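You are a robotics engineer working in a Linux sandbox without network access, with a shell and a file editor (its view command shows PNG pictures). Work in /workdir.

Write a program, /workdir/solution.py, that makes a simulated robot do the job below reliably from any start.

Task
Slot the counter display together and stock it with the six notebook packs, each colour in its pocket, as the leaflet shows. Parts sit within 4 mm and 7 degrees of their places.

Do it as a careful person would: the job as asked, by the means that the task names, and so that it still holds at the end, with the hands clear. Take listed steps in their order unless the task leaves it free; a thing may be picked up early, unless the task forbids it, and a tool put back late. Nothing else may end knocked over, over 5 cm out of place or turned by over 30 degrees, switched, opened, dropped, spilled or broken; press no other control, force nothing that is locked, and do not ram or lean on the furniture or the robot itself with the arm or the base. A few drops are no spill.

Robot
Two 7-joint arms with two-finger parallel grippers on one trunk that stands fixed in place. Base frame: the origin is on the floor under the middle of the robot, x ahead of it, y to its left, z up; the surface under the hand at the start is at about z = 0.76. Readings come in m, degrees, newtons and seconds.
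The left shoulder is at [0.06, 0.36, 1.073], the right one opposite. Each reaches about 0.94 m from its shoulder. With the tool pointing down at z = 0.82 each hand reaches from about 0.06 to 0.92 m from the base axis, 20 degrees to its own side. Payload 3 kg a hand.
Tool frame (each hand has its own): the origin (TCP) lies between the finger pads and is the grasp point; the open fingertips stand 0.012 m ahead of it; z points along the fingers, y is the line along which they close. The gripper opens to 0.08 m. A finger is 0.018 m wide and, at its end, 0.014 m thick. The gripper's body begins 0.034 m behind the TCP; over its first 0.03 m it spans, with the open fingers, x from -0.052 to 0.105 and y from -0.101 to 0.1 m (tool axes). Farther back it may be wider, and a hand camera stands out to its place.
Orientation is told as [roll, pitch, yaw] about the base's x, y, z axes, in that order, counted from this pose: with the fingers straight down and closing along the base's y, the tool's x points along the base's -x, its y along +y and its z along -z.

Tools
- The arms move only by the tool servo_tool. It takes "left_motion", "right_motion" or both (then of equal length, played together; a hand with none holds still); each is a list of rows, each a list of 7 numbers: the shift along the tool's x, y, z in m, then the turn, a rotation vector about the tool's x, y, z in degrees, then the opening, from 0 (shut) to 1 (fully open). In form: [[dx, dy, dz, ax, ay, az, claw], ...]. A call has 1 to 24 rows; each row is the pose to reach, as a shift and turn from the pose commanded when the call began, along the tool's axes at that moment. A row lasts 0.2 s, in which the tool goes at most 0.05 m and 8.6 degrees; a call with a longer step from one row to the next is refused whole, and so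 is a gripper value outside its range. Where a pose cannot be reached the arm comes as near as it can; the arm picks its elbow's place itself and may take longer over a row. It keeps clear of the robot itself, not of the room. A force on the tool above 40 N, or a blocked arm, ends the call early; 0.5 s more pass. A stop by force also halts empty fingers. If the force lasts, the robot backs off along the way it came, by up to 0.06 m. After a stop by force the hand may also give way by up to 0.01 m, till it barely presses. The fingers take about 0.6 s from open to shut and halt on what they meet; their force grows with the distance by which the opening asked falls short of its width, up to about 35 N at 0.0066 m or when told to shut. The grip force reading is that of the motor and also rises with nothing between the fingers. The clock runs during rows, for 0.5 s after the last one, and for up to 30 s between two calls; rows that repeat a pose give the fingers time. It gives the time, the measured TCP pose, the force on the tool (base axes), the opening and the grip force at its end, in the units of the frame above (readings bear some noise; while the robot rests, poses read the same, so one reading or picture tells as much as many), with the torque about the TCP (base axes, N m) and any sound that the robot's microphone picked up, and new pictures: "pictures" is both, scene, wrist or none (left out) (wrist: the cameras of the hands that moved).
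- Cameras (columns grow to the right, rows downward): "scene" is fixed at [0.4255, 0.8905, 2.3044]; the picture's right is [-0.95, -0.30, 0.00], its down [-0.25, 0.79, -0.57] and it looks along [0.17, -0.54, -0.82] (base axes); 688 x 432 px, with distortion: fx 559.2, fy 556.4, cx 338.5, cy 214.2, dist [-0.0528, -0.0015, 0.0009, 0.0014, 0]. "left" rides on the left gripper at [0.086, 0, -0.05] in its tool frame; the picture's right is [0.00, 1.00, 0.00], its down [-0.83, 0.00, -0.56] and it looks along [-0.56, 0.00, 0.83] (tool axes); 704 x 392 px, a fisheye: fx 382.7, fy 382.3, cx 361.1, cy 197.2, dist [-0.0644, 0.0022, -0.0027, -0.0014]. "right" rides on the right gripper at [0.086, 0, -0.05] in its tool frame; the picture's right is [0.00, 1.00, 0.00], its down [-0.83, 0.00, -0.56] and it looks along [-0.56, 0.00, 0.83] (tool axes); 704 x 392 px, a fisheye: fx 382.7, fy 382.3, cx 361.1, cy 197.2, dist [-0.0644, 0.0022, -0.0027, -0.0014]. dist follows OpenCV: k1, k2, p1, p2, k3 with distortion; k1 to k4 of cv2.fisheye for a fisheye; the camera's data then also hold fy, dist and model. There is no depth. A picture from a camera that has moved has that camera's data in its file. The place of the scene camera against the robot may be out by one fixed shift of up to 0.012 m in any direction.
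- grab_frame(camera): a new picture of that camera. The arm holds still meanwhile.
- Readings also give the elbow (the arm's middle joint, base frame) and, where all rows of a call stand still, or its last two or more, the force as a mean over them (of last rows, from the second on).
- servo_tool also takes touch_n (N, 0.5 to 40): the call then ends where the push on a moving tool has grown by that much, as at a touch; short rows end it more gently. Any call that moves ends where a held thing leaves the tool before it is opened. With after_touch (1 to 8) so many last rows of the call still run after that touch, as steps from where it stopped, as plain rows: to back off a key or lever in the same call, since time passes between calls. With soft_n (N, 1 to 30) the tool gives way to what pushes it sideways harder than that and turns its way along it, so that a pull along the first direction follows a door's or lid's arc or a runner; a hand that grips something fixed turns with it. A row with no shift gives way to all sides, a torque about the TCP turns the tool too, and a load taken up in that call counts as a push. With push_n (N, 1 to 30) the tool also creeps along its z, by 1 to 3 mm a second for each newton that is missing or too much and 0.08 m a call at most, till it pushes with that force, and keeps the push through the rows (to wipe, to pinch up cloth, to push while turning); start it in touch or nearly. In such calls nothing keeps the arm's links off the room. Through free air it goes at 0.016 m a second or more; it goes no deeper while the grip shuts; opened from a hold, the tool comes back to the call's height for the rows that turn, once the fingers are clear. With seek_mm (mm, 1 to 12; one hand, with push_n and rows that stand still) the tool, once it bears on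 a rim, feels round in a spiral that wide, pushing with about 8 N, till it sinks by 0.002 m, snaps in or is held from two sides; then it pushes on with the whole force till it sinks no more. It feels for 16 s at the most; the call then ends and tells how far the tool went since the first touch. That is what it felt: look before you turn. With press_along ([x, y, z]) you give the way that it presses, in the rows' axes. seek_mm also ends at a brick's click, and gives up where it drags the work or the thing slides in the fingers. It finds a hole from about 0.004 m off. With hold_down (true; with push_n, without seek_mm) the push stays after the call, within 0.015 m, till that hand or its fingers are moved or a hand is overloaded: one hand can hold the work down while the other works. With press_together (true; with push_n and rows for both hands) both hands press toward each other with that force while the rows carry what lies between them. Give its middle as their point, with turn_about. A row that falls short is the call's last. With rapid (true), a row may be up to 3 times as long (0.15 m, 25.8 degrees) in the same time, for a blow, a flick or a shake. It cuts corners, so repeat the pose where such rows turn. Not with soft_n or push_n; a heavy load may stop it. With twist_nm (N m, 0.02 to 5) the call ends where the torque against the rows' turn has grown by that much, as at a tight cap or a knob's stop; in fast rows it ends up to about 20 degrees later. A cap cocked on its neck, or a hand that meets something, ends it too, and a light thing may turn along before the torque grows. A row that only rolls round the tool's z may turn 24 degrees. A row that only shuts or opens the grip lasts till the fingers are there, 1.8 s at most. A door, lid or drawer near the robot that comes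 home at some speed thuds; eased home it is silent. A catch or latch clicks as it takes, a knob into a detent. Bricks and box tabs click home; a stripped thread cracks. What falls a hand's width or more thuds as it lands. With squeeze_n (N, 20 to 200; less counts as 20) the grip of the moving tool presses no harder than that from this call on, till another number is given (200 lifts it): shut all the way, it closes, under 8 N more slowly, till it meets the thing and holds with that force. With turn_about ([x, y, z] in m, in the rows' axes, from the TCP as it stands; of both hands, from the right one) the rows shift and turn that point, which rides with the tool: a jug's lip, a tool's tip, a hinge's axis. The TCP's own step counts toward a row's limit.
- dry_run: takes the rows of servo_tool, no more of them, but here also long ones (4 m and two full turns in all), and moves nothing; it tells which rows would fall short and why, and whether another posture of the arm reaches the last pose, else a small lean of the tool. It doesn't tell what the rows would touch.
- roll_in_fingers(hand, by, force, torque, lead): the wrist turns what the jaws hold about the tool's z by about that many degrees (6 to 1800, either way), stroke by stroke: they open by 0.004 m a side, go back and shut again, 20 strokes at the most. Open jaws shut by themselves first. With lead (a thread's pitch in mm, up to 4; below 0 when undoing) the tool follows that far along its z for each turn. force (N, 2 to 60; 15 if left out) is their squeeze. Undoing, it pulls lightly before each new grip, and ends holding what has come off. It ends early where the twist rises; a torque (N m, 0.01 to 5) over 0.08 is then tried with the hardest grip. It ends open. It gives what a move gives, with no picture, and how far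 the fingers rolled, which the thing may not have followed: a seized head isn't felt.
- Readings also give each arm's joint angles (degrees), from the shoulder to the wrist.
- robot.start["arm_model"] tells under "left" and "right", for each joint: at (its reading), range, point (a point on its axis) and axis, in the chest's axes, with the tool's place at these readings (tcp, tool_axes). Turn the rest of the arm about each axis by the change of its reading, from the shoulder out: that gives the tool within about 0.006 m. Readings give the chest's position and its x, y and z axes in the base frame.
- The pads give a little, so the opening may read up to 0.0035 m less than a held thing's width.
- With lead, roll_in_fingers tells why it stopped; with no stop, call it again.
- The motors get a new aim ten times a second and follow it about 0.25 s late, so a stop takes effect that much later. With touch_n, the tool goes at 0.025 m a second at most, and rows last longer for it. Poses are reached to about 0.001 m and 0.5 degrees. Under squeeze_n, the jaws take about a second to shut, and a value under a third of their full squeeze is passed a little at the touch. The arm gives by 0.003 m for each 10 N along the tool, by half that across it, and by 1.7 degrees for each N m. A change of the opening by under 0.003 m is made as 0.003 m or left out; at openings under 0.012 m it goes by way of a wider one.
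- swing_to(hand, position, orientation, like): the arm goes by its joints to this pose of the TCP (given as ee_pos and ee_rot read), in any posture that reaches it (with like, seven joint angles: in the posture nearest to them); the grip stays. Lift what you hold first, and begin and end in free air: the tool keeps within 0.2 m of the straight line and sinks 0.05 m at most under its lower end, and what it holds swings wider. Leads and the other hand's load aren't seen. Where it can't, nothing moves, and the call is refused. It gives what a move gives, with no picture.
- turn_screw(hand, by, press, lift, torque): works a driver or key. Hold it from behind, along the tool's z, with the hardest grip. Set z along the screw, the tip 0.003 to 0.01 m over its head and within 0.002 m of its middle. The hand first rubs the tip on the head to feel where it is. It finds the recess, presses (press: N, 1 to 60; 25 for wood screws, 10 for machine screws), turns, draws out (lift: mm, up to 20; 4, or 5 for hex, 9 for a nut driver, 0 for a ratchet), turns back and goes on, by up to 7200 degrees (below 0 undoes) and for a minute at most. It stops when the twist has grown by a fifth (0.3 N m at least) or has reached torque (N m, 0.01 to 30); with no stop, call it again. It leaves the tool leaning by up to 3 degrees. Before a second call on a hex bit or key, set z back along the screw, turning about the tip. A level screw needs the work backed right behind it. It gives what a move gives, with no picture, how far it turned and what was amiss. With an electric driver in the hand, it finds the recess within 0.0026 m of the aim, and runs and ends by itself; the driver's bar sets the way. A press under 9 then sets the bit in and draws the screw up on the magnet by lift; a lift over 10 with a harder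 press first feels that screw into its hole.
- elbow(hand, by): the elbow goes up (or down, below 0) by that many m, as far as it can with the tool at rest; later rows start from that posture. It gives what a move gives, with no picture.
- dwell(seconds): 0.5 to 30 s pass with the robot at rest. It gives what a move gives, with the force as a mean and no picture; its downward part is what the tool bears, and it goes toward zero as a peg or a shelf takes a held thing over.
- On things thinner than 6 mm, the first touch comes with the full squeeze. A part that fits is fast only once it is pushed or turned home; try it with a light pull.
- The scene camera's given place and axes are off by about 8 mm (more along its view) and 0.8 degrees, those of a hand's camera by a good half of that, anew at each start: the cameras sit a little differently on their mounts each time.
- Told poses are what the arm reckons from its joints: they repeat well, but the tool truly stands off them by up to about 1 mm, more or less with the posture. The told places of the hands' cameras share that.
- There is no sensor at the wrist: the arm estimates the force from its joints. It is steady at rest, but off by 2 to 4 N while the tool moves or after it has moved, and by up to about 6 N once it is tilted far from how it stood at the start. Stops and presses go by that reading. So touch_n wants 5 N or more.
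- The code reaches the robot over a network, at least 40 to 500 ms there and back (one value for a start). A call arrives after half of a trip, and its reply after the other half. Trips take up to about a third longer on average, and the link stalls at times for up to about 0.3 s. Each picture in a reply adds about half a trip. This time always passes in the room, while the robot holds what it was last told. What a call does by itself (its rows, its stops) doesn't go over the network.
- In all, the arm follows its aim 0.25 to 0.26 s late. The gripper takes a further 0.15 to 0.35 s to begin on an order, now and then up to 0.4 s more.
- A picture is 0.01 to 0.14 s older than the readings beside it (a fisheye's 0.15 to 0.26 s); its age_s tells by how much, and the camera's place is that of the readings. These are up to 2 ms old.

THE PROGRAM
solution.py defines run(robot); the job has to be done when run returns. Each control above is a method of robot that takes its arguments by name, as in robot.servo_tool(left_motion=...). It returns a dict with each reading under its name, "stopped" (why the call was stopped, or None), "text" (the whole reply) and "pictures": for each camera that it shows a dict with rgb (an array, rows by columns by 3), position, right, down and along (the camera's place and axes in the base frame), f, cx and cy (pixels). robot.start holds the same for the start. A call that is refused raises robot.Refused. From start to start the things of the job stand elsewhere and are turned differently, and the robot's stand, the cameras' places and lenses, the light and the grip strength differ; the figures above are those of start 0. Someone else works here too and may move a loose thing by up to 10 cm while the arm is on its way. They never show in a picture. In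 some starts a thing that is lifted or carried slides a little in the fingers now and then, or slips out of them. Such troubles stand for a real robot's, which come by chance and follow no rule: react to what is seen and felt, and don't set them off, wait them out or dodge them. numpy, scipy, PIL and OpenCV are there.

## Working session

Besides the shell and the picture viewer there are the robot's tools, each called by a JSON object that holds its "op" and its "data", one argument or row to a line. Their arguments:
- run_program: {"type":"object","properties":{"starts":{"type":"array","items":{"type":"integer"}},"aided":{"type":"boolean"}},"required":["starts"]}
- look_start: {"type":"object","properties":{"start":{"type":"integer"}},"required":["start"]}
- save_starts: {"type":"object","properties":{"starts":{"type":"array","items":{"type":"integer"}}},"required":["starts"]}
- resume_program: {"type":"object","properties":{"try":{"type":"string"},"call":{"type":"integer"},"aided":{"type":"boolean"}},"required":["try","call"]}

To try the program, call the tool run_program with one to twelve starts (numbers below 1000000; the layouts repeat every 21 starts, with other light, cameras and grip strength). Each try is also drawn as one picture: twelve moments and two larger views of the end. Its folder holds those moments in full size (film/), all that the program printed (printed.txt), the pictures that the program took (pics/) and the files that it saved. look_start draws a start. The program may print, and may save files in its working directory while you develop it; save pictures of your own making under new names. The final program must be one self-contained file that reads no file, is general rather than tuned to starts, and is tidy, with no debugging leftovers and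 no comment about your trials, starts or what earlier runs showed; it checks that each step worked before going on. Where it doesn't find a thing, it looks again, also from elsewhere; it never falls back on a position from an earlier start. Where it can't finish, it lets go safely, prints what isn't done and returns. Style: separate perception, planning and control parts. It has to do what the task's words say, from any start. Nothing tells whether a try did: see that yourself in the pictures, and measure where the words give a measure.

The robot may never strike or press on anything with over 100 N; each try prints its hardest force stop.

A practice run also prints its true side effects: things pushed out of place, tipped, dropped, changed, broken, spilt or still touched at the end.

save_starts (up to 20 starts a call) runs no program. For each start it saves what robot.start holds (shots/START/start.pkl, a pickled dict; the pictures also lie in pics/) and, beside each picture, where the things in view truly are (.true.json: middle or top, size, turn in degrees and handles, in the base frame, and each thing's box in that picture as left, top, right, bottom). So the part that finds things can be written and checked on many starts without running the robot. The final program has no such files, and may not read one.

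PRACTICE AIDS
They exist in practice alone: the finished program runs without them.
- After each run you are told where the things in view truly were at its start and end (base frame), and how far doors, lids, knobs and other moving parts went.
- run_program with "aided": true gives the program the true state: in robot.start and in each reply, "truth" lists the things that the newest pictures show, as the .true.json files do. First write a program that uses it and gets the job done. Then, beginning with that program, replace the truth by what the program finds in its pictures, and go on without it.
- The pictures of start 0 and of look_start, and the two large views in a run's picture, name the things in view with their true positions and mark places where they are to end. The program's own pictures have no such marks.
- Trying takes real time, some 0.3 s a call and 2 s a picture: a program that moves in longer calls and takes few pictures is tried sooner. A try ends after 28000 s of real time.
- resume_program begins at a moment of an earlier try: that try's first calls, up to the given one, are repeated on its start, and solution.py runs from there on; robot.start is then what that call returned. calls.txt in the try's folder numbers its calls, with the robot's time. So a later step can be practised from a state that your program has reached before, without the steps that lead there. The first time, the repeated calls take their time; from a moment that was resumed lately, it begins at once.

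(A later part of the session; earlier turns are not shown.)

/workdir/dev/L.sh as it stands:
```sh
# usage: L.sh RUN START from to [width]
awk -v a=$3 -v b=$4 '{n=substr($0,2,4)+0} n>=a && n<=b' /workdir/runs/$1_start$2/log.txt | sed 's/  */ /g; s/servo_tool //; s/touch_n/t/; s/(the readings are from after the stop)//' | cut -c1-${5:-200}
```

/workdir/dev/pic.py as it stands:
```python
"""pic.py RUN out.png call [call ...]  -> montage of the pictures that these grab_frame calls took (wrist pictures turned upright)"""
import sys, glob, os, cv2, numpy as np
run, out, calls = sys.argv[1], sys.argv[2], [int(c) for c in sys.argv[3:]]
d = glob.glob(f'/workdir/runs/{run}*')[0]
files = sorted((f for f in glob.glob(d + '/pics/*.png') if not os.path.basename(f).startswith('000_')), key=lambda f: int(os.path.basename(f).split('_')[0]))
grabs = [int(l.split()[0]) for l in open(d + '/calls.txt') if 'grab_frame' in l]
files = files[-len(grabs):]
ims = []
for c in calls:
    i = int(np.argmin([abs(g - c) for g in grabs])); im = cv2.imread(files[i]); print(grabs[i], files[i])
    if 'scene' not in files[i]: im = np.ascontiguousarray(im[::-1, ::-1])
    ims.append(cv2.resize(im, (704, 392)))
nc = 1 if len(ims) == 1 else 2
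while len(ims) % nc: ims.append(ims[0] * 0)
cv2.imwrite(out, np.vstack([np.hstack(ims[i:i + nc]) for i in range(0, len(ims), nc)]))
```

```bash
cd /workdir && time python dev/why.py 028_start24:668 && bash dev/L.sh 028 25 490 537 220 | grep -v "lower "; bash dev/L.sh 028 29 790 832 220
```

```text
== 028_start24 668 tall riser (554.7 -342.6 772.6 | -89.42 0.36 168.37) snags 0 held {}
plinth (554.8 -78.9 760.0 | -0.00 -0.00 -92.05) [('board rack', '(756.9 251.1 760.0 | -0.00 0.00 -92.27)'), ('pack rack', '(744.3 -455.4 760.0 | 0.00 -0.00 -85.51)'), ('post stand', '(938.9 -434.2 760.0 | -0.00 -0.00 -68.57)'), ('tall riser', '(554.7 -342.6 772.6 | -89.42 0.36 168.37)')]
all 1648
reach 107
table only 41
room (0,) 28
room (0, 0.015, 0.03) 27
room (0, 0.015, 0.03, 0.065) 27
ways 27
    right (0.0 -3.0 30.0 | 90.00 0.00 0.00) tilt 1 cost 2.9 0.06 0.024
    right (0.0 -3.0 30.0 | -90.00 0.00 -180.00) tilt 1 cost 2.9 0.06 0.024
    right (0.0 -15.0 30.0 | -90.00 0.00 -180.00) tilt 1 cost 3.3 0.06 0.012
    right (19.3 -3.0 30.0 | -90.00 0.00 -180.00) tilt 1 cost 3.3 0.06 0.024
    right (19.3 -15.0 30.0 | -90.00 0.00 -180.00) tilt 1 cost 3.7 0.06 0.012
    right (0.0 -15.0 30.0 | 90.00 0.00 0.00) tilt 1 cost 3.7 0.06 0.012
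direct 0 takers 850
[ 491 910.5] . {'t': 8.0} l [0.6051 0.3938 0.8403] F[-0.1, -0.9, 0.7] w0.0152
[ 493 912.7] close_on low board left (-68.0 0.0 74.0 | 0.00 0.00 0.00) tool (604.9 394.1 840.0 | 0.14 -0.00 -88.96) True w 0.0032
[ 493 912.7] lift low board left
[ 498 919.0] held True moved (-18.46 0.72 -0.46 | 0.06 0.63 0.03) disp (-0.02 -0.09 -0.11 | -0.10 0.03 -0.01) rel (-17.8 -29.7 145.7 | 0.27 0.60 -0.23) sup 0.74 0.85
[ 500 923.8] . {'t': 8} l [0.5009 0.0833 0.9401] F[-0.2, -0.4, 1.4] w0.0032
[ 502 923.8] held True moved (0.69 0.60 1.03 | 0.05 -0.64 -0.00) disp (0.08 -0.05 0.10 | -0.13 -0.02 -0.01) rel (0.2 -30.0 106.9 | 0.18 -0.49 -0.15) sup 0.79 0.88
[ 507 933.4] . {'t': 8} l [0.5021 0.0824 0.8887] F[0.5, -1.0, 0.4] w0.0032
[ 508 937.7] . {'t': 8} STOP row 17 (left hand): touch l [0.5013 0.0823 0.8601] F[-0.2, -1.0, 0.6] w0.0032
[ 508 937.7] inserted, height 0.5 drop 0.0
[ 513 941.9] part low board True (0.33 -0.28 0.80 | 0.41 0.02 -0.28) sup 0.93
[ 513 941.9] ===== fit high board
[ 515 945.9] part high board True (-0.46 0.54 0.00 | 0.27 0.00 0.14) sup 0.69
[ 518 953.9] . {'t': 8.0} l [0.6505 0.3979 0.8432] F[-0.1, 0.0, 0.8] w0.0148
[ 522 958.0] close_on high board left (-68.0 0.0 77.0 | 0.00 0.00 0.00) tool (650.5 397.1 842.7 | -3.94 0.00 -88.72) True w 0.004
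[ 522 958.0] lift high board left
[ 527 964.5] held True moved (-17.21 0.57 2.38 | 0.23 0.66 -0.02) disp (-0.05 -0.08 0.02 | -0.13 0.06 -0.00) rel (-16.3 7.4 177.3 | 0.55 0.90 -0.01) sup 0.49 0.88
[ 529 969.4] . {'t': 8} l [0.5393 0.0849 0.9696] F[0.5, 0.1, -1.1] w0.004
[ 531 969.4] held True moved (0.44 0.69 -0.54 | 0.23 -0.00 0.04) disp (0.01 -0.03 0.08 | -0.12 0.02 0.02) rel (0.1 8.1 134.7 | 0.05 0.24 0.04) sup 0.59 0.85
[ 535 974.0] Trouble: the high board has slid in the fingers
[ 535 974.0] RECOVER
[ 535 974.0] ===== fit high board
[ 535 974.0] HANDOVER from left
[ 535 974.0] Trouble: the high board cannot be handed over
[ 535 974.0] RECOVER
[ 535 974.0] ===== fit high board
[ 535 974.0] HANDOVER from left
[ 535 974.0] Trouble: the high board cannot be handed over
[ 535 974.0] RECOVER
[ 535 974.0] ===== fit high board
[ 535 974.0] HANDOVER from left
[ 535 974.0] Trouble: the high board cannot be handed over
[ 535 974.0] RECOVER
[ 535 974.0] ===== fit high board
[ 535 974.0] HANDOVER from left
[ 535 974.0] Trouble: the high board cannot be handed over
[ 535 974.0] GAVE UP on high board the high board cannot be handed over
[ 536 974.0] put_down high board (440.0 525.0 760.0 | 0.00 0.00 1.21)
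[ 791 1489.2] . {'t': 6} STOP row 13 (right hand): touch r [ 0.6677 -0.1226 1.0111] F[1.6, 0.1, -0.3] w0.0134
[ 791 1489.2] lower 14.1 left 5.6
[ 793 1493.1] . {'t': 6} r [ 0.6734 -0.1295 1.0063] F[1.7, 2.9, -0.4] w0.0134
[ 793 1493.1] lower 3.9 left -0.8
[ 795 1499.8] . {'t': 8.0} STOP row 14 (right hand): touch r [ 0.6452 -0.0901 0.9959] F[2.6, -1.5, 0.4] w0.0134
[ 795 1499.8] lower 15.0 left 3.1
[ 795 1499.8] inserted, height -0.4 drop 0.0
[ 800 1505.1] part post True (-0.30 -0.07 -0.20 | 0.05 0.03 -0.03) sup 0.71
[ 800 1505.1] ===== fit header
[ 802 1509.3] part header True (-0.00 0.00 0.00 | 0.00 -0.00 0.00) sup 0.94
[ 805 1518.0] . {'t': 8.0} l [0.6664 0.3058 0.8127] F[-1.1, -0.8, 0.0] w0.0154
[ 807 1520.5] close_on header left (0.0 0.0 47.0 | 0.00 0.00 0.00) tool (666.3 305.8 813.0 | -0.41 -0.00 -85.32) True w 0.0038
[ 807 1520.5] lift header left
[ 815 1540.0] confirm plinth True (0.00 1.70 -0.00 | -0.00 -0.00 -0.12) sup 0.74
[ 815 1540.0] held True moved (1.57 0.22 -17.54 | 0.03 -1.26 -0.02) disp (-0.20 0.06 -0.11 | 0.01 0.03 0.01) rel (0.7 73.7 291.9 | -0.18 -1.59 0.06) sup 0.85 0.75
[ 817 1546.0] . {'t': 8} l [ 0.6595 -0.0361 1.093 ] F[-0.8, -0.7, -1.6] w0.0038
[ 819 1546.0] held True moved (-0.83 0.48 -0.22 | 0.07 0.78 -0.02) disp (0.07 -0.07 -0.15 | -0.01 0.01 0.02) rel (-1.1 75.0 268.4 | -0.11 0.61 0.05) sup 0.88 0.76
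[ 824 1557.6] . {'t': 8} STOP row 19 (left hand): touch l [ 0.6595 -0.0365 1.0643] F[-1.3, -0.1, 0.1] w0.0038
[ 824 1557.6] lower 33.7 left 4.7
[ 824 1557.6] inserted, height 1.2 drop 0.0
[ 826 1560.9] . {} heard: thud l [ 0.6591 -0.0364 1.1217] F[-1.0, -0.4, -0.2] w0.015
[ 829 1562.7] part header False (-3.00 -2.16 0.01 | -0.06 0.17 -0.50) sup 0.19
[ 829 1562.7] SLIP/LOST header (657.4 -33.3 998.5 | -0.06 0.17 -98.62)
[ 830 1562.7] Trouble: the header does not sit in its place
[ 830 1562.7] RECOVER
real	0m1.149s
user	0m0.962s
sys	0m0.076s
```

View /workdir/runs/028_start24/o0663_001_lost_tall_riser.jpg

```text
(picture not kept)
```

```bash
cd /workdir && python dev/pic.py 028_start29 v/a.png 814 815 818 819 828 829; bash dev/L.sh 028 29 872 901 200;  bash dev/L.sh 028 30 985 1056 200 | grep -v "lower "
```

```text
814 /workdir/runs/028_start29/pics/872_right.png
815 /workdir/runs/028_start29/pics/873_left.png
818 /workdir/runs/028_start29/pics/876_right.png
819 /workdir/runs/028_start29/pics/877_left.png
828 /workdir/runs/028_start29/pics/886_left.png
829 /workdir/runs/028_start29/pics/887_right.png
[ 874 1657.6] . {'t': 8.0} r [ 0.6544 -0.0386 1.1301] F[3.2, -1.7, -1.3] w0.015
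[ 879 1663.6] close_on header right (99.0 0.0 63.0 | -0.00 -30.00 180.00) tool (655.0 -38.8 1131.5 | 53.34 -7.35 17.70) True w 0.0038
[ 886 1679.5] held True moved (-0.51 0.34 1.58 | 0.03 -0.58 -0.04) disp (-0.14 -0.16 -0.42 | 0.02 -0.05 0.05) rel (0.1 75.6 309.6 | -0.16 -0.72 -0.17) sup 0.79 0.91
[ 888 1686.1] . {'t': 8} r [ 0.6445 -0.1348 1.0885] F[2.5, 0.3, 0.5] w0.0038
[ 890 1686.1] held True moved (0.38 0.69 -0.62 | 0.07 -0.33 -0.06) disp (0.04 0.03 -0.16 | 0.03 -0.04 0.03) rel (0.4 75.1 267.3 | -0.14 -0.46 -0.14) sup 0.82 0.93
[ 895 1697.7] . {'t': 8} r [ 0.6446 -0.1351 1.0592] F[0.7, -1.4, 5.5] w0.0038
[ 895 1697.7] lower 33.4 left 3.8
[ 895 1697.7] inserted, height 0.3 drop 0.0
[ 896 1699.7] . {'squeeze_n': 200} heard: thud r [ 0.6447 -0.1353 1.0592] F[1.9, -0.7, -1.5] w0.015
[ 900 1703.4] part header False (0.80 -0.30 0.48 | 0.71 0.66 0.29) sup 0.14
[ 900 1703.4] SLIP/LOST header (657.9 -36.9 999.0 | 0.71 0.66 -97.55)
[ 901 1703.4] Trouble: the header does not sit in its place
[ 901 1703.4] RECOVER
[ 988 1893.3] . {'t': 8} STOP row 6 (left hand): touch l [ 0.6054 -0.061 1.0706] F[-0.3, -0.5, 0.5] w0.004
[ 989 1898.5] . {'push_n': 7, 'press_along': [0.224951054343865, 0.003401186245594212, 0.9743641285893618]} l [ 0.6062 -0.0611 1.0704] F[-0.3, 0.2, 6.0] w0.004
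[ 992 1900.3] confirm plinth True (0.93 1.86 0.61 | 0.17 0.02 -0.15) sup 0.58
[ 992 1900.3] held True moved (0.14 0.36 -1.22 | 0.08 -0.43 0.01) disp (-0.88 -2.37 -0.47 | -0.16 -0.02 0.17) rel (0.2 73.7 303.2 | -0.15 -0.83 -0.17) sup 0.00 0.90
[ 994 1906.2] . {'t': 8} l [ 0.6058 -0.0623 1.072 ] F[0.7, 0.2, -0.9] w0.004
[ 996 1906.2] confirm plinth True (0.62 2.37 0.47 | 0.16 0.02 -0.18) sup 0.59
[ 996 1906.2] held True moved (-0.13 0.33 0.69 | 0.07 0.24 0.00) disp (-1.03 -2.30 -0.67 | -0.17 -0.03 0.22) rel (0.9 74.0 268.6 | 0.05 0.12 0.34) sup 0.00 0.87
[1002 1912.6] confirm plinth True (1.21 2.34 0.67 | 0.17 0.03 -0.19) sup 0.58
[1002 1912.6] held True moved (-0.10 0.31 0.37 | 0.07 0.15 0.00) disp (-0.98 -2.17 -0.63 | -0.17 -0.03 0.22) rel (0.5 74.4 268.9 | 0.05 0.17 0.21) sup 0.00 0.86
[1007 1921.0] . {'t': 8} STOP row 7 (left hand): touch l [ 0.6067 -0.0618 1.0696] F[0.1, -0.4, -0.6] w0.004
[1008 1926.2] . {'push_n': 7, 'press_along': [0.2283508701106557, 0.003398424575146178, 0.9735729714973158]} l [ 0.6067 -0.0628 1.0588] F[1.5, -1.3, 4.4] w0.004
[1009 1928.2] . {'t': 8} STOP row 6 (left hand): touch l [ 0.6075 -0.0631 1.0595] F[1.0, -1.2, 0.2] w0.004
[1010 1933.4] . {'push_n': 7, 'press_along': [0.23344536385590542, -1.3877787807814457e-17, 0.9723699203976766]} l [ 0.6072 -0.0624 1.0591] F[0.2, -1.2, 6.5] w0.004
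[1014 1936.5] confirm plinth True (0.98 2.09 0.64 | 0.17 0.03 -0.28) sup 0.59
[1014 1936.5] held True moved (10.12 0.27 0.94 | 0.06 -11.19 0.02) disp (-0.11 -2.33 0.25 | -0.15 -0.01 0.01) rel (10.1 74.9 306.2 | 0.01 -11.84 0.20) sup 0.06 0.87
[1016 1942.9] . {'t': 8} l [ 0.6058 -0.0612 1.0731] F[0.4, 0.9, -0.1] w0.004
[1018 1942.9] confirm plinth True (-0.02 1.42 -0.25 | 0.15 0.01 0.05) sup 0.60
[1018 1942.9] held True moved (-0.09 0.16 -0.24 | 0.10 0.24 0.03) disp (0.68 -1.43 -1.20 | -0.20 -0.06 0.01) rel (-0.3 73.8 270.3 | 0.20 0.15 0.17) sup 0.27 0.83
[1021 1946.0] confirm plinth True (-0.48 1.63 1.21 | 0.20 0.06 -0.04) sup 0.61
[1021 1946.0] held True moved (-0.02 0.21 -0.08 | 0.09 0.19 0.02) disp (0.70 -1.70 -1.51 | -0.22 -0.07 0.05) rel (-1.0 74.7 268.9 | 0.21 0.35 0.16) sup 0.13 0.86
[1024 1952.3] . {'t': 8} STOP row 7 (left hand): touch l [ 0.6068 -0.0598 1.0694] F[0.6, 0.2, -0.2] w0.004
[1025 1957.5] . {'push_n': 7, 'press_along': [0.03489949670250096, -0.0, 0.9993908270190958]} l [ 0.6067 -0.0595 1.0694] F[0.1, -0.3, 7.8] w0.004
[1027 1960.4] Trouble: the header does not go in
[1027 1960.4] RECOVER
[1027 1960.4] ===== fit header
[1031 1962.9] confirm plinth True (-0.89 1.52 1.52 | 0.22 0.07 -0.10) sup 0.61
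[1031 1962.9] held True moved (-0.72 0.30 -1.09 | 0.11 0.55 0.03) disp (0.88 -1.39 -1.54 | -0.16 -0.08 0.06) rel (-0.9 75.0 307.8 | 0.37 0.62 0.32) sup 0.13 0.88
[1033 1969.0] . {'t': 8} l [ 0.6059 -0.0618 1.0726] F[0.6, -0.8, -1.2] w0.004
[1035 1969.0] confirm plinth True (-0.60 1.44 1.54 | 0.16 0.08 -0.02) sup 0.62
[1035 1969.0] held True moved (0.41 0.21 0.22 | 0.09 -0.12 0.03) disp (0.65 -1.53 -1.31 | -0.21 -0.06 0.03) rel (0.5 73.9 269.0 | 0.10 -0.23 0.28) sup 0.07 0.88
[1041 1975.6] confirm plinth True (-0.60 1.52 1.32 | 0.21 0.06 -0.04) sup 0.61
[1041 1975.6] held True moved (-0.08 0.19 0.46 | 0.09 0.20 0.03) disp (0.63 -1.54 -1.31 | -0.22 -0.09 0.06) rel (-0.4 73.6 268.8 | 0.21 -0.01 0.27) sup 0.27 0.89
[1047 1982.2] confirm plinth True (-1.16 1.48 1.32 | 0.22 0.09 -0.05) sup 0.62
[1047 1982.2] held True moved (-0.18 0.17 0.21 | 0.10 -0.04 0.03) disp (1.01 -1.38 -1.13 | -0.19 -0.10 0.06) rel (-0.6 74.4 268.1 | 0.19 -0.03 0.26) sup 0.20 0.88
[1050 1990.8] . {'t': 8} STOP row 18 (left hand): touch l [ 0.6065 -0.061 1.0443] F[0.2, -0.7, 0.4] w0.004
[1050 1990.8] inserted, height 2.6 drop 0.0
[1055 1996.1] confirm plinth True (0.04 -0.19 1.13 | 0.19 0.10 -0.02) sup 0.74
[1055 1996.1] part header True (-0.88 -0.59 -0.20 | -0.32 0.29 -0.17) sup 0.89
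```

View /workdir/v/a.png

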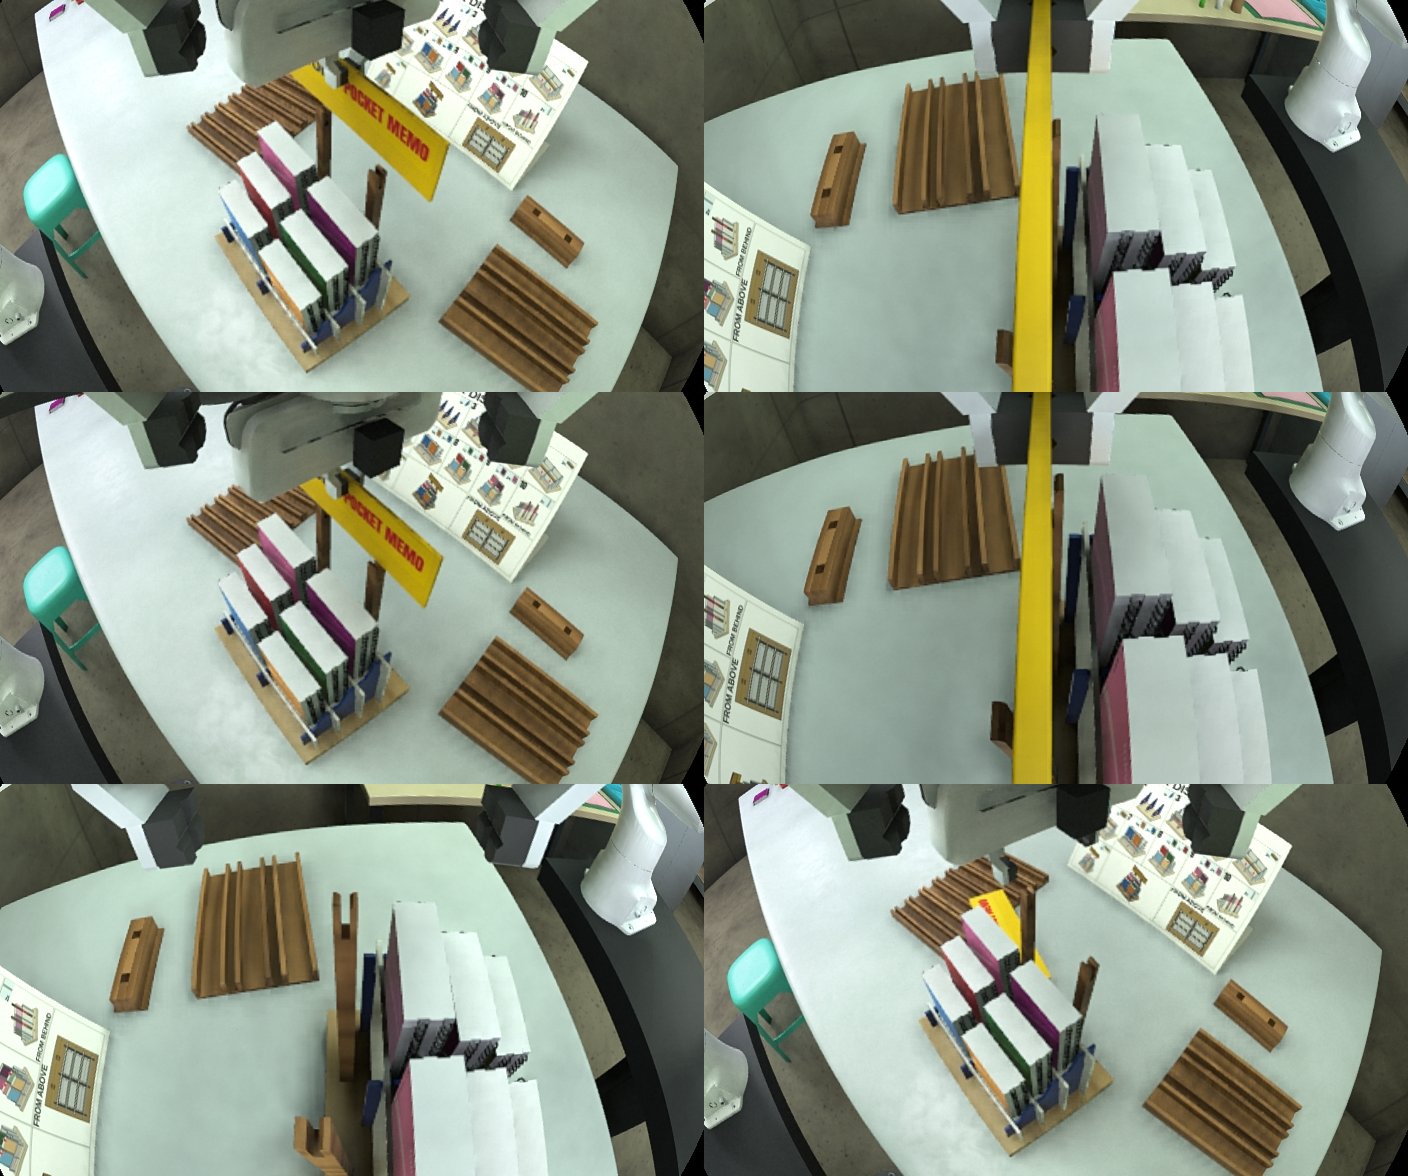

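```bash
cd /workdir; ls; wc -l src/*.py; ls runs | tail -20
```

```text
build.py
dev
pics
runs
shots
solution.py
src
src_026
src_027
start0
v
   411 src/a_model.py
   447 src/b_perception.py
   251 src/bb_search.py
   168 src/bc_table.py
   606 src/c_planning.py
   132 src/d_control.py
   696 src/e_job.py
  2711 total
026_start5
026_start6
026_start7
026_start9
027_start15
027_start16
027_start18
027_start19
027_start20
027_start22
027_start28
027_start33
028_start21
028_start23
028_start24
028_start25
028_start26
028_start27
028_start29
028_start30
```

```bash
cd /workdir; cat src/a_model.py
```

```text
"""Builds the counter display and stocks it, step by step as its leaflet shows.

Parts of this file:
  MODEL       shapes of the kit, of its racks and of the hands; the leaflet's places
  PERCEPTION  finds those shapes in the hand cameras' pictures
  PLANNING    reach, clearance, routes, grasps and the building site
  CONTROL     moves the arms and the fingers
  JOB         the leaflet's steps, each one checked before the next
"""
import copy
import functools
import itertools
from contextlib import suppress

import cv2
import numpy as np
from scipy.optimize import linear_sum_assignment
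from scipy.spatial.transform import Rotation

# ======================================================================================
# MODEL
# A thing's frame: origin in the middle of its foot, x to the right, y to the back, z up.
# Lengths are in m and angles in degrees.
# ======================================================================================

TABLE_Z = 0.76
HANDS = ("left", "right")
EX, EY, EZ = np.eye(3)


def pose(position=(0, 0, 0), yaw=0.0, pitch=0.0, roll=0.0):
    matrix = np.eye(4)
    matrix[:3, :3] = Rotation.from_euler("xyz", [roll, pitch, yaw], degrees=True).as_matrix()
    matrix[:3, 3] = position
    return matrix


def step_pose(step):
    """The pose(s) of a shift and a rotation vector, given as six numbers."""
    step = np.asarray(step, float)
    matrix = np.zeros(step.shape[:-1] + (4, 4))
    matrix[..., :3, :3] = Rotation.from_rotvec(step[..., 3:], degrees=True).as_matrix()
    matrix[..., :3, 3] = step[..., :3]
    matrix[..., 3, 3] = 1
    return matrix


def pose_step(matrix):
    return np.r_[matrix[:3, 3], Rotation.from_matrix(matrix[:3, :3]).as_rotvec(degrees=True)]


def inverse(matrix):
    result = np.eye(4)
    result[:3, :3] = matrix[:3, :3].T
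    result[:3, 3] = -matrix[:3, :3].T @ matrix[:3, 3]
    return result


def rigid(matrix):
    """The pose, rid of the rounding errors that products of poses gather."""
    result, turn = matrix.copy(), matrix[:3, :3]
    result[:3, :3] = 1.5 * turn - 0.5 * turn @ turn.T @ turn
    return result


def apply(matrix, points):
    return np.asarray(points) @ matrix[:3, :3].T + matrix[:3, 3]


def raised(matrix, height):
    return pose((0, 0, height)) @ matrix


def blend(start, end, share):
    return start @ step_pose(pose_step(inverse(start) @ end) * share)


def gap_between(first, second):
    """Distance and angle between two poses."""
    step = pose_step(inverse(first) @ second)
    return np.linalg.norm(step[:3]), np.linalg.norm(step[3:])


def yaw_of(matrix):
    return np.degrees(np.arctan2(matrix[1, 0], matrix[0, 0]))


def wrap(angle, period=360.0):
    return (angle + period / 2) % period - period / 2


def unit(vector):
    vector = np.asarray(vector, float)
    return vector / np.maximum(np.linalg.norm(vector, axis=-1, keepdims=True), 1e-12)


class Shape:
    """Boxes that fill a thing, and points along its edges with the two faces that meet there."""

    SPACING = 0.004

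    def __init__(self):
        self.lows, self.highs = np.zeros((0, 3)), np.zeros((0, 3))
        self.edges = np.zeros((0, 6, 3))  # point, direction, then normal and breadth of each face
        self.lines = []                   # the two ends of each edge

    @property
    def size(self):
        return self.highs.max(0) - self.lows.min(0)

    @property
    def middle(self):
        return (self.highs.max(0) + self.lows.min(0)) / 2

    @property
    def corners(self):
        return np.array([corner for ends in zip(self.lows, self.highs) for corner in itertools.product(*zip(*ends))])

    def fill(self, low, high):
        self.lows, self.highs = np.vstack([self.lows, low]), np.vstack([self.highs, high])
        return self

    def edge(self, start, end, *faces):
        start, end = np.asarray(start, float), np.asarray(end, float)
        count = max(1, round(np.linalg.norm(end - start) / self.SPACING))
        rows = np.tile([start, unit(end - start), *faces], (count, 1, 1))
        rows[:, 0] += np.outer((np.arange(count) + 0.5) / count, end - start)
        self.edges = np.concatenate([self.edges, rows])
        self.lines.append((start, end))

    def box(self, low, high, along=(0, 1, 2), foot=True):
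        """A box with its edges along the given axes."""
        ends, size, axes = np.array([low, high], float), np.subtract(high, low), np.eye(3)
        for axis in along:
            a, b = [i for i in range(3) if i != axis]
            for i, j in itertools.product((0, 1), repeat=2):
                if b == 2 and j == 0 and not foot:
                    continue
                start = ends[0].copy()
                start[a], start[b] = ends[i, a], ends[j, b]
                out_a, out_b = axes[a] * (2 * i - 1), axes[b] * (2 * j - 1)
                self.edge(start, start + axes[axis] * size[axis],
                          out_a, -out_b * size[b], out_b, -out_a * size[a])
        return self.fill(low, high)

    def block(self, x, y, top, bottom=0.0, at=(0, 0), **options):
        return self.box([at[0] - x / 2, at[1] - y / 2, bottom],
                        [at[0] + x / 2, at[1] + y / 2, top], **options)

    def recess(self, at, x, y, top, depth):
        """The rim of a slot or hole in a top face."""
        for out, half, run in ((EX, x / 2, EY * y / 2), (EY, y / 2, EX * x / 2)):
            for side in (-1, 1):
                middle = np.array([*at, top]) + side * half * out
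                self.edge(middle - run, middle + run, EZ, side * out * 0.015, -side * out, -EZ * depth)

    def plate(self, outline, thickness):
        """A flat part in the x-z plane; the outline runs anticlockwise."""
        corners = np.array([[x, 0, z] for x, z in outline])
        sides = np.roll(corners, -1, 0) - corners
        outs, half = unit(np.cross(EY, sides)), EY * thickness / 2
        for i, (corner, side, out) in enumerate(zip(corners, sides, outs)):
            if np.linalg.norm(side) > 0.003:
                for face in (-1, 1):
                    self.edge(corner + face * half, corner + side + face * half,
                              face * EY, -out * 0.02, out, -face * 2 * half)
            if unit(sides[i - 1]) @ out > 0.3:
                self.edge(corner - half, corner + half, out, side, outs[i - 1], -sides[i - 1])
        return self


PLATE = 0.004                                   # thickness of panels and boards
PLINTH_TOP, SLOT_DEPTH = 0.026, 0.018
SLOT_X, SLOT_Y = (-0.11, 0.0, 0.11), -0.0105
HOLE_X, HOLE_Y = (-0.055, 0.055), 0.0745
NOTCH_AT = (-0.0567, -0.0189, 0.0189, 0.0567)   # along a panel, from its low end
NOTCH_ENTRY = 0.0265                            # how high a board is when it enters the notches
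BOARD_HEIGHT = {"price board": 0.045, "low board": 0.075, "high board": 0.105, "tall board": 0.135}
POST_SIDE, POST_LENGTH, POST_SLOT = 0.014, 0.2555, 0.025
PACK_THICKNESS = 0.029
RACK_FLOOR = 0.006


def plinth_shape():
    shape = Shape().block(0.27, 0.193, PLINTH_TOP)
    for x in SLOT_X:
        shape.recess((x, SLOT_Y), 0.0046, 0.1412, PLINTH_TOP, SLOT_DEPTH)
    for x in HOLE_X:
        shape.recess((x, HOLE_Y), 0.0148, 0.0148, PLINTH_TOP, SLOT_DEPTH)
    return shape


def panel_shape():
    shape, flat, notch, bevel, t = Shape(), 0.0133, 0.0024, 0.0018, PLATE / 2
    outline = [(-0.07, bevel), (-0.07 + bevel, 0), (0.07 - bevel, 0), (0.07, bevel)]
    for at, height in reversed(list(zip(NOTCH_AT, BOARD_HEIGHT.values()))):
        top = height + SLOT_DEPTH
        outline += [(at + flat, top), (at + notch + bevel, top), (at + notch, top - bevel),
                    (at + notch, top - 0.028), (at - notch, top - 0.028), (at - notch, top - bevel),
                    (at - notch - bevel, top), (at - flat, top)]
        shape.fill([at - flat, -t, 0], [at - notch, t, top])
        shape.fill([at - notch, -t, 0], [at + notch, t, top - 0.028])
        shape.fill([at + notch, -t, 0], [at + flat, t, top])
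        if at < NOTCH_AT[-1]:
            shape.fill([at + flat, -t, 0], [at + flat + 0.0056, t, top + 0.007])
            shape.fill([at + flat + 0.0056, -t, 0], [at + flat + 0.0112, t, top + 0.022])
    return shape.plate(outline, PLATE)


def board_shape(height, slots=SLOT_X):
    shape, slot, bevel, t, deep = Shape(), 0.0024, 0.0018, PLATE / 2, height - 0.0275
    outline, left = [(-0.125, height), (-0.125, 0)], -0.125
    for x in slots:
        outline += [(x - slot - bevel, 0), (x - slot, bevel), (x - slot, deep),
                    (x + slot, deep), (x + slot, bevel), (x + slot + bevel, 0)]
        shape.fill([left, -t, 0], [x - slot, t, height])
        shape.fill([x - slot, -t, deep], [x + slot, t, height])
        left = x + slot
    shape.fill([left, -t, 0], [0.125, t, height])
    return shape.plate(outline + [(0.125, 0), (0.125, height)], PLATE)


def post_shape():
    """Its slot runs along its y."""
    half, slot, bevel, top, floor = POST_SIDE / 2, 0.0024, 0.0012, POST_LENGTH, POST_LENGTH - POST_SLOT
    side = [(half, 0), (half, top), (slot + bevel, top), (slot, top - bevel), (slot, floor)]
    shape = Shape().plate(side + [(-x, z) for x, z in reversed(side)], POST_SIDE)
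    shape.fill([-half, -half, 0], [half, half, floor])
    return shape.fill([-half, -half, floor], [-slot, half, top]).fill([slot, -half, floor], [half, half, top])


def pack_shape():
    tray = Shape().block(0.1, 0.03, 0.034)
    return tray.block(0.09, PACK_THICKNESS, 0.147, 0.034, foot=False)


def board_rack_shape():
    shape = Shape().block(0.2, 0.297, RACK_FLOOR, along=(1,))
    for row, side in itertools.product(range(8), (-1, 1)):
        shape.block(0.2, 0.006, 0.022, RACK_FLOOR, (0, -0.14 + 0.04 * row + side * 0.0055), foot=False)
    return shape


def pack_rack_shape():
    shape = Shape().block(0.252, 0.166, RACK_FLOOR, along=(1,))
    for y, side in itertools.product((-0.06, 0, 0.06), (-1, 1)):
        shape.block(0.252, 0.006, 0.026, RACK_FLOOR, (0, y + side * 0.02), foot=False)
    return shape


SHAPES = {
    "plinth": plinth_shape(),
    "panel": panel_shape(),
    **{name: board_shape(height) for name, height in BOARD_HEIGHT.items()},
    "header": board_shape(0.075, ()),
    "low riser": Shape().block(0.101, 0.03, 0.03),
    "tall riser": Shape().block(0.101, 0.03, 0.06),
    "pack": pack_shape(),
    "post": post_shape(),
    "board rack": board_rack_shape(),
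    "pack rack": pack_rack_shape(),
    "post stand": Shape().block(0.15, 0.06, 0.005, foot=False).block(0.15, 0.04, 0.0335, 0.005, foot=False),
}

# Colours as (red - green, blue - green) over the sum, after balancing on the table.
COLOURS = {
    "white": (0.0, -0.01), "wood": (0.11, -0.11), "yellow": (0.12, -0.38), "navy": (-0.10, 0.30),
    "red": (0.52, 0.0), "pink": (0.28, 0.12), "purple": (0.32, 0.23), "blue": (-0.28, 0.29),
    "green": (-0.42, -0.33), "orange": (0.30, -0.29),
}
PRINTED = {"header": 0.0, "price board": -0.125}    # from where on their fronts bear red words
KIND_COLOUR = {"panel": "navy", "header": "yellow", "pack": "white", **dict.fromkeys(BOARD_HEIGHT, "white")}

# The leaflet's pockets, by rows from the front, each as (left, right).
POCKETS = (("blue", "orange"), ("red", "green"), ("pink", "purple"))
POCKET_FLOOR = (0.0, 0.03, 0.06)
# No finger fits into a pocket beside a part, so these are let go from up to this high over its floor.
POCKETED = {"low riser": 0.103, "tall riser": 0.123, "pack": 0.014}

# What the racks hold, and where.
BOARD_RACK = [(kind, pose((-0.009 * (kind == "panel"), -0.14 + 0.04 * row, RACK_FLOOR)))
              for row, kind in enumerate(("price board", "header", "low board", "high board",
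                                          "panel", "panel", "panel", "tall board"))]
PACK_RACK = [("pack", pose((x, y, RACK_FLOOR))) for y in (-0.06, 0, 0.06) for x in (-0.065, 0.065)]
POST_STAND = [("post", pose((x, 0, 0.004), yaw=90)) for x in (-0.04, 0.04)]
MOST_LEAN = {"board rack": 4.2, "post stand": 1.4}      # of the parts that stand loosely in them


def panel_place(x):
    return pose((x, SLOT_Y, PLINTH_TOP - SLOT_DEPTH), yaw=90)


def board_place(kind):
    return pose((0, SLOT_Y + NOTCH_AT[list(BOARD_HEIGHT).index(kind)], PLINTH_TOP))


def pocket_place(row, side, height=0.0):
    y = SLOT_Y + (NOTCH_AT[row] + NOTCH_AT[row + 1]) / 2
    return pose(((-0.055, 0.055)[side], y, PLINTH_TOP + height))


def post_place(x):
    return pose((x, HOLE_Y, PLINTH_TOP - SLOT_DEPTH), yaw=90)


HEADER_PLACE = pose((0, HOLE_Y, PLINTH_TOP - SLOT_DEPTH + POST_LENGTH - POST_SLOT))


class Step:
    """One of the leaflet's steps: the name of a part and its place on the plinth, later the part itself."""

    def __init__(self, name, place):
        self.name, self.place, self.part = name, place, None


def leaflet():
    steps = [Step("panel", panel_place(x)) for x in SLOT_X]
    steps += [Step(kind, board_place(kind)) for kind in BOARD_HEIGHT]
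    steps += [Step(kind, pocket_place(row, side)) for row, kind in ((1, "low riser"), (2, "tall riser"))
              for side in (0, 1)]
    steps += [Step(f"{colour} pack", pocket_place(row, side, POCKET_FLOOR[row]))
              for row, colours in enumerate(POCKETS) for side, colour in enumerate(colours)]
    return steps + [Step("post", post_place(x)) for x in HOLE_X] + [Step("header", HEADER_PLACE)]


class Body:
    """A thing in the room, where it is believed to be."""

    def __init__(self, kind, place, shape=None):
        self.kind, self.pose = kind, place
        self.shape = shape or SHAPES[kind]
        self.colour = KIND_COLOUR.get(kind, "wood")
        self.name = kind
        self.snags = []                 # grips that did not work
        self.homes = []                 # poses that it may fall into

    @property
    def middle(self):
        return apply(self.pose, self.shape.middle)


TABLE = Body("table", pose((0, 0, TABLE_Z)), Shape().fill([0.3, -1.5, -0.1], [1.5, 1.5, 0]))


def half_turns(shape):
    """The turns that bring a shape's bounding box onto itself."""
    middle = pose(shape.middle)
    rolls = range(0, 360, 90 if abs(shape.size[1] - shape.size[2]) < 1e-6 else 180)
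    return [middle @ pose(yaw=yaw, roll=roll) @ inverse(middle) for roll in rolls for yaw in (0, 180)]


def same_outline(shape):
    """The turns that bring a shape onto itself."""
    corners = shape.corners
    return [turn for turn in half_turns(shape)
            if np.abs(apply(turn, corners)[:, None] - corners).max(2).min(1).max() < 0.0005]


def laid_flat(body):
    """The body's pose with a face flat on the table, if it is close to that."""
    up = body.pose[:3, np.argmax(np.abs(body.pose[2, :3]))]
    up = up * np.sign(up[2])
    middle = pose(body.middle)
    place = middle @ step_pose([0, 0, 0, *np.degrees(np.cross(up, EZ))]) @ inverse(middle) @ body.pose
    height = apply(place, body.shape.corners)[:, 2].min() - TABLE_Z
    return raised(place, -height) if up[2] > np.cos(np.radians(4)) and abs(height) < 0.003 else None


def loaded(kind, contents=()):
    """A thing that stands on the table, followed by the things that it holds."""
    return [Body(kind, np.eye(4)), *(Body(part, place) for part, place in contents)]


def move_bodies(bodies, motion):
    for body in bodies:
        body.pose = rigid(motion @ body.pose)


def place_bodies(bodies, place):
    """Puts the first body at the place, and takes the others along."""
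    move_bodies(bodies, place @ inverse(bodies[0].pose))


FULL_OPENING, FINGER_TIP = 0.08, 0.012


def finger_shape(opening):
    shape = Shape()
    for side in (-1, 1):
        for x, inner, outer, z0, z1 in ((0.009, 0, 0.017, 0.003, FINGER_TIP),
                                        (0.0095, 0, 0.021, -0.009, 0.003),
                                        (0.0105, 0.002, 0.0265, -0.034, -0.009)):
            y0, y1 = sorted((side * (opening / 2 + inner), side * (opening / 2 + outer)))
            shape.fill([-x, y0, z0], [x, y1, z1])
    return shape


PALM = (Shape()
        .fill([-0.021, -0.102, -0.05], [0.021, 0.102, -0.034])
        .fill([-0.032, -0.104, -0.105], [0.032, 0.104, -0.05])
        .fill([-0.053, -0.04, -0.075], [-0.028, 0.04, -0.034])
        .fill([0.03, -0.015, -0.1], [0.07, 0.015, -0.055])
        .fill([0.065, -0.025, -0.075], [0.106, 0.025, -0.034])
        .fill([-0.05, -0.05, -0.28], [0.05, 0.05, -0.105]))


FOREARM_END = Shape().fill([-0.055, -0.06, -0.2], [0.055, 0.06, 0.1])


def hand_bodies(tool, opening):
    return [Body("fingers", tool, finger_shape(opening)), Body("palm", tool, PALM)]
```

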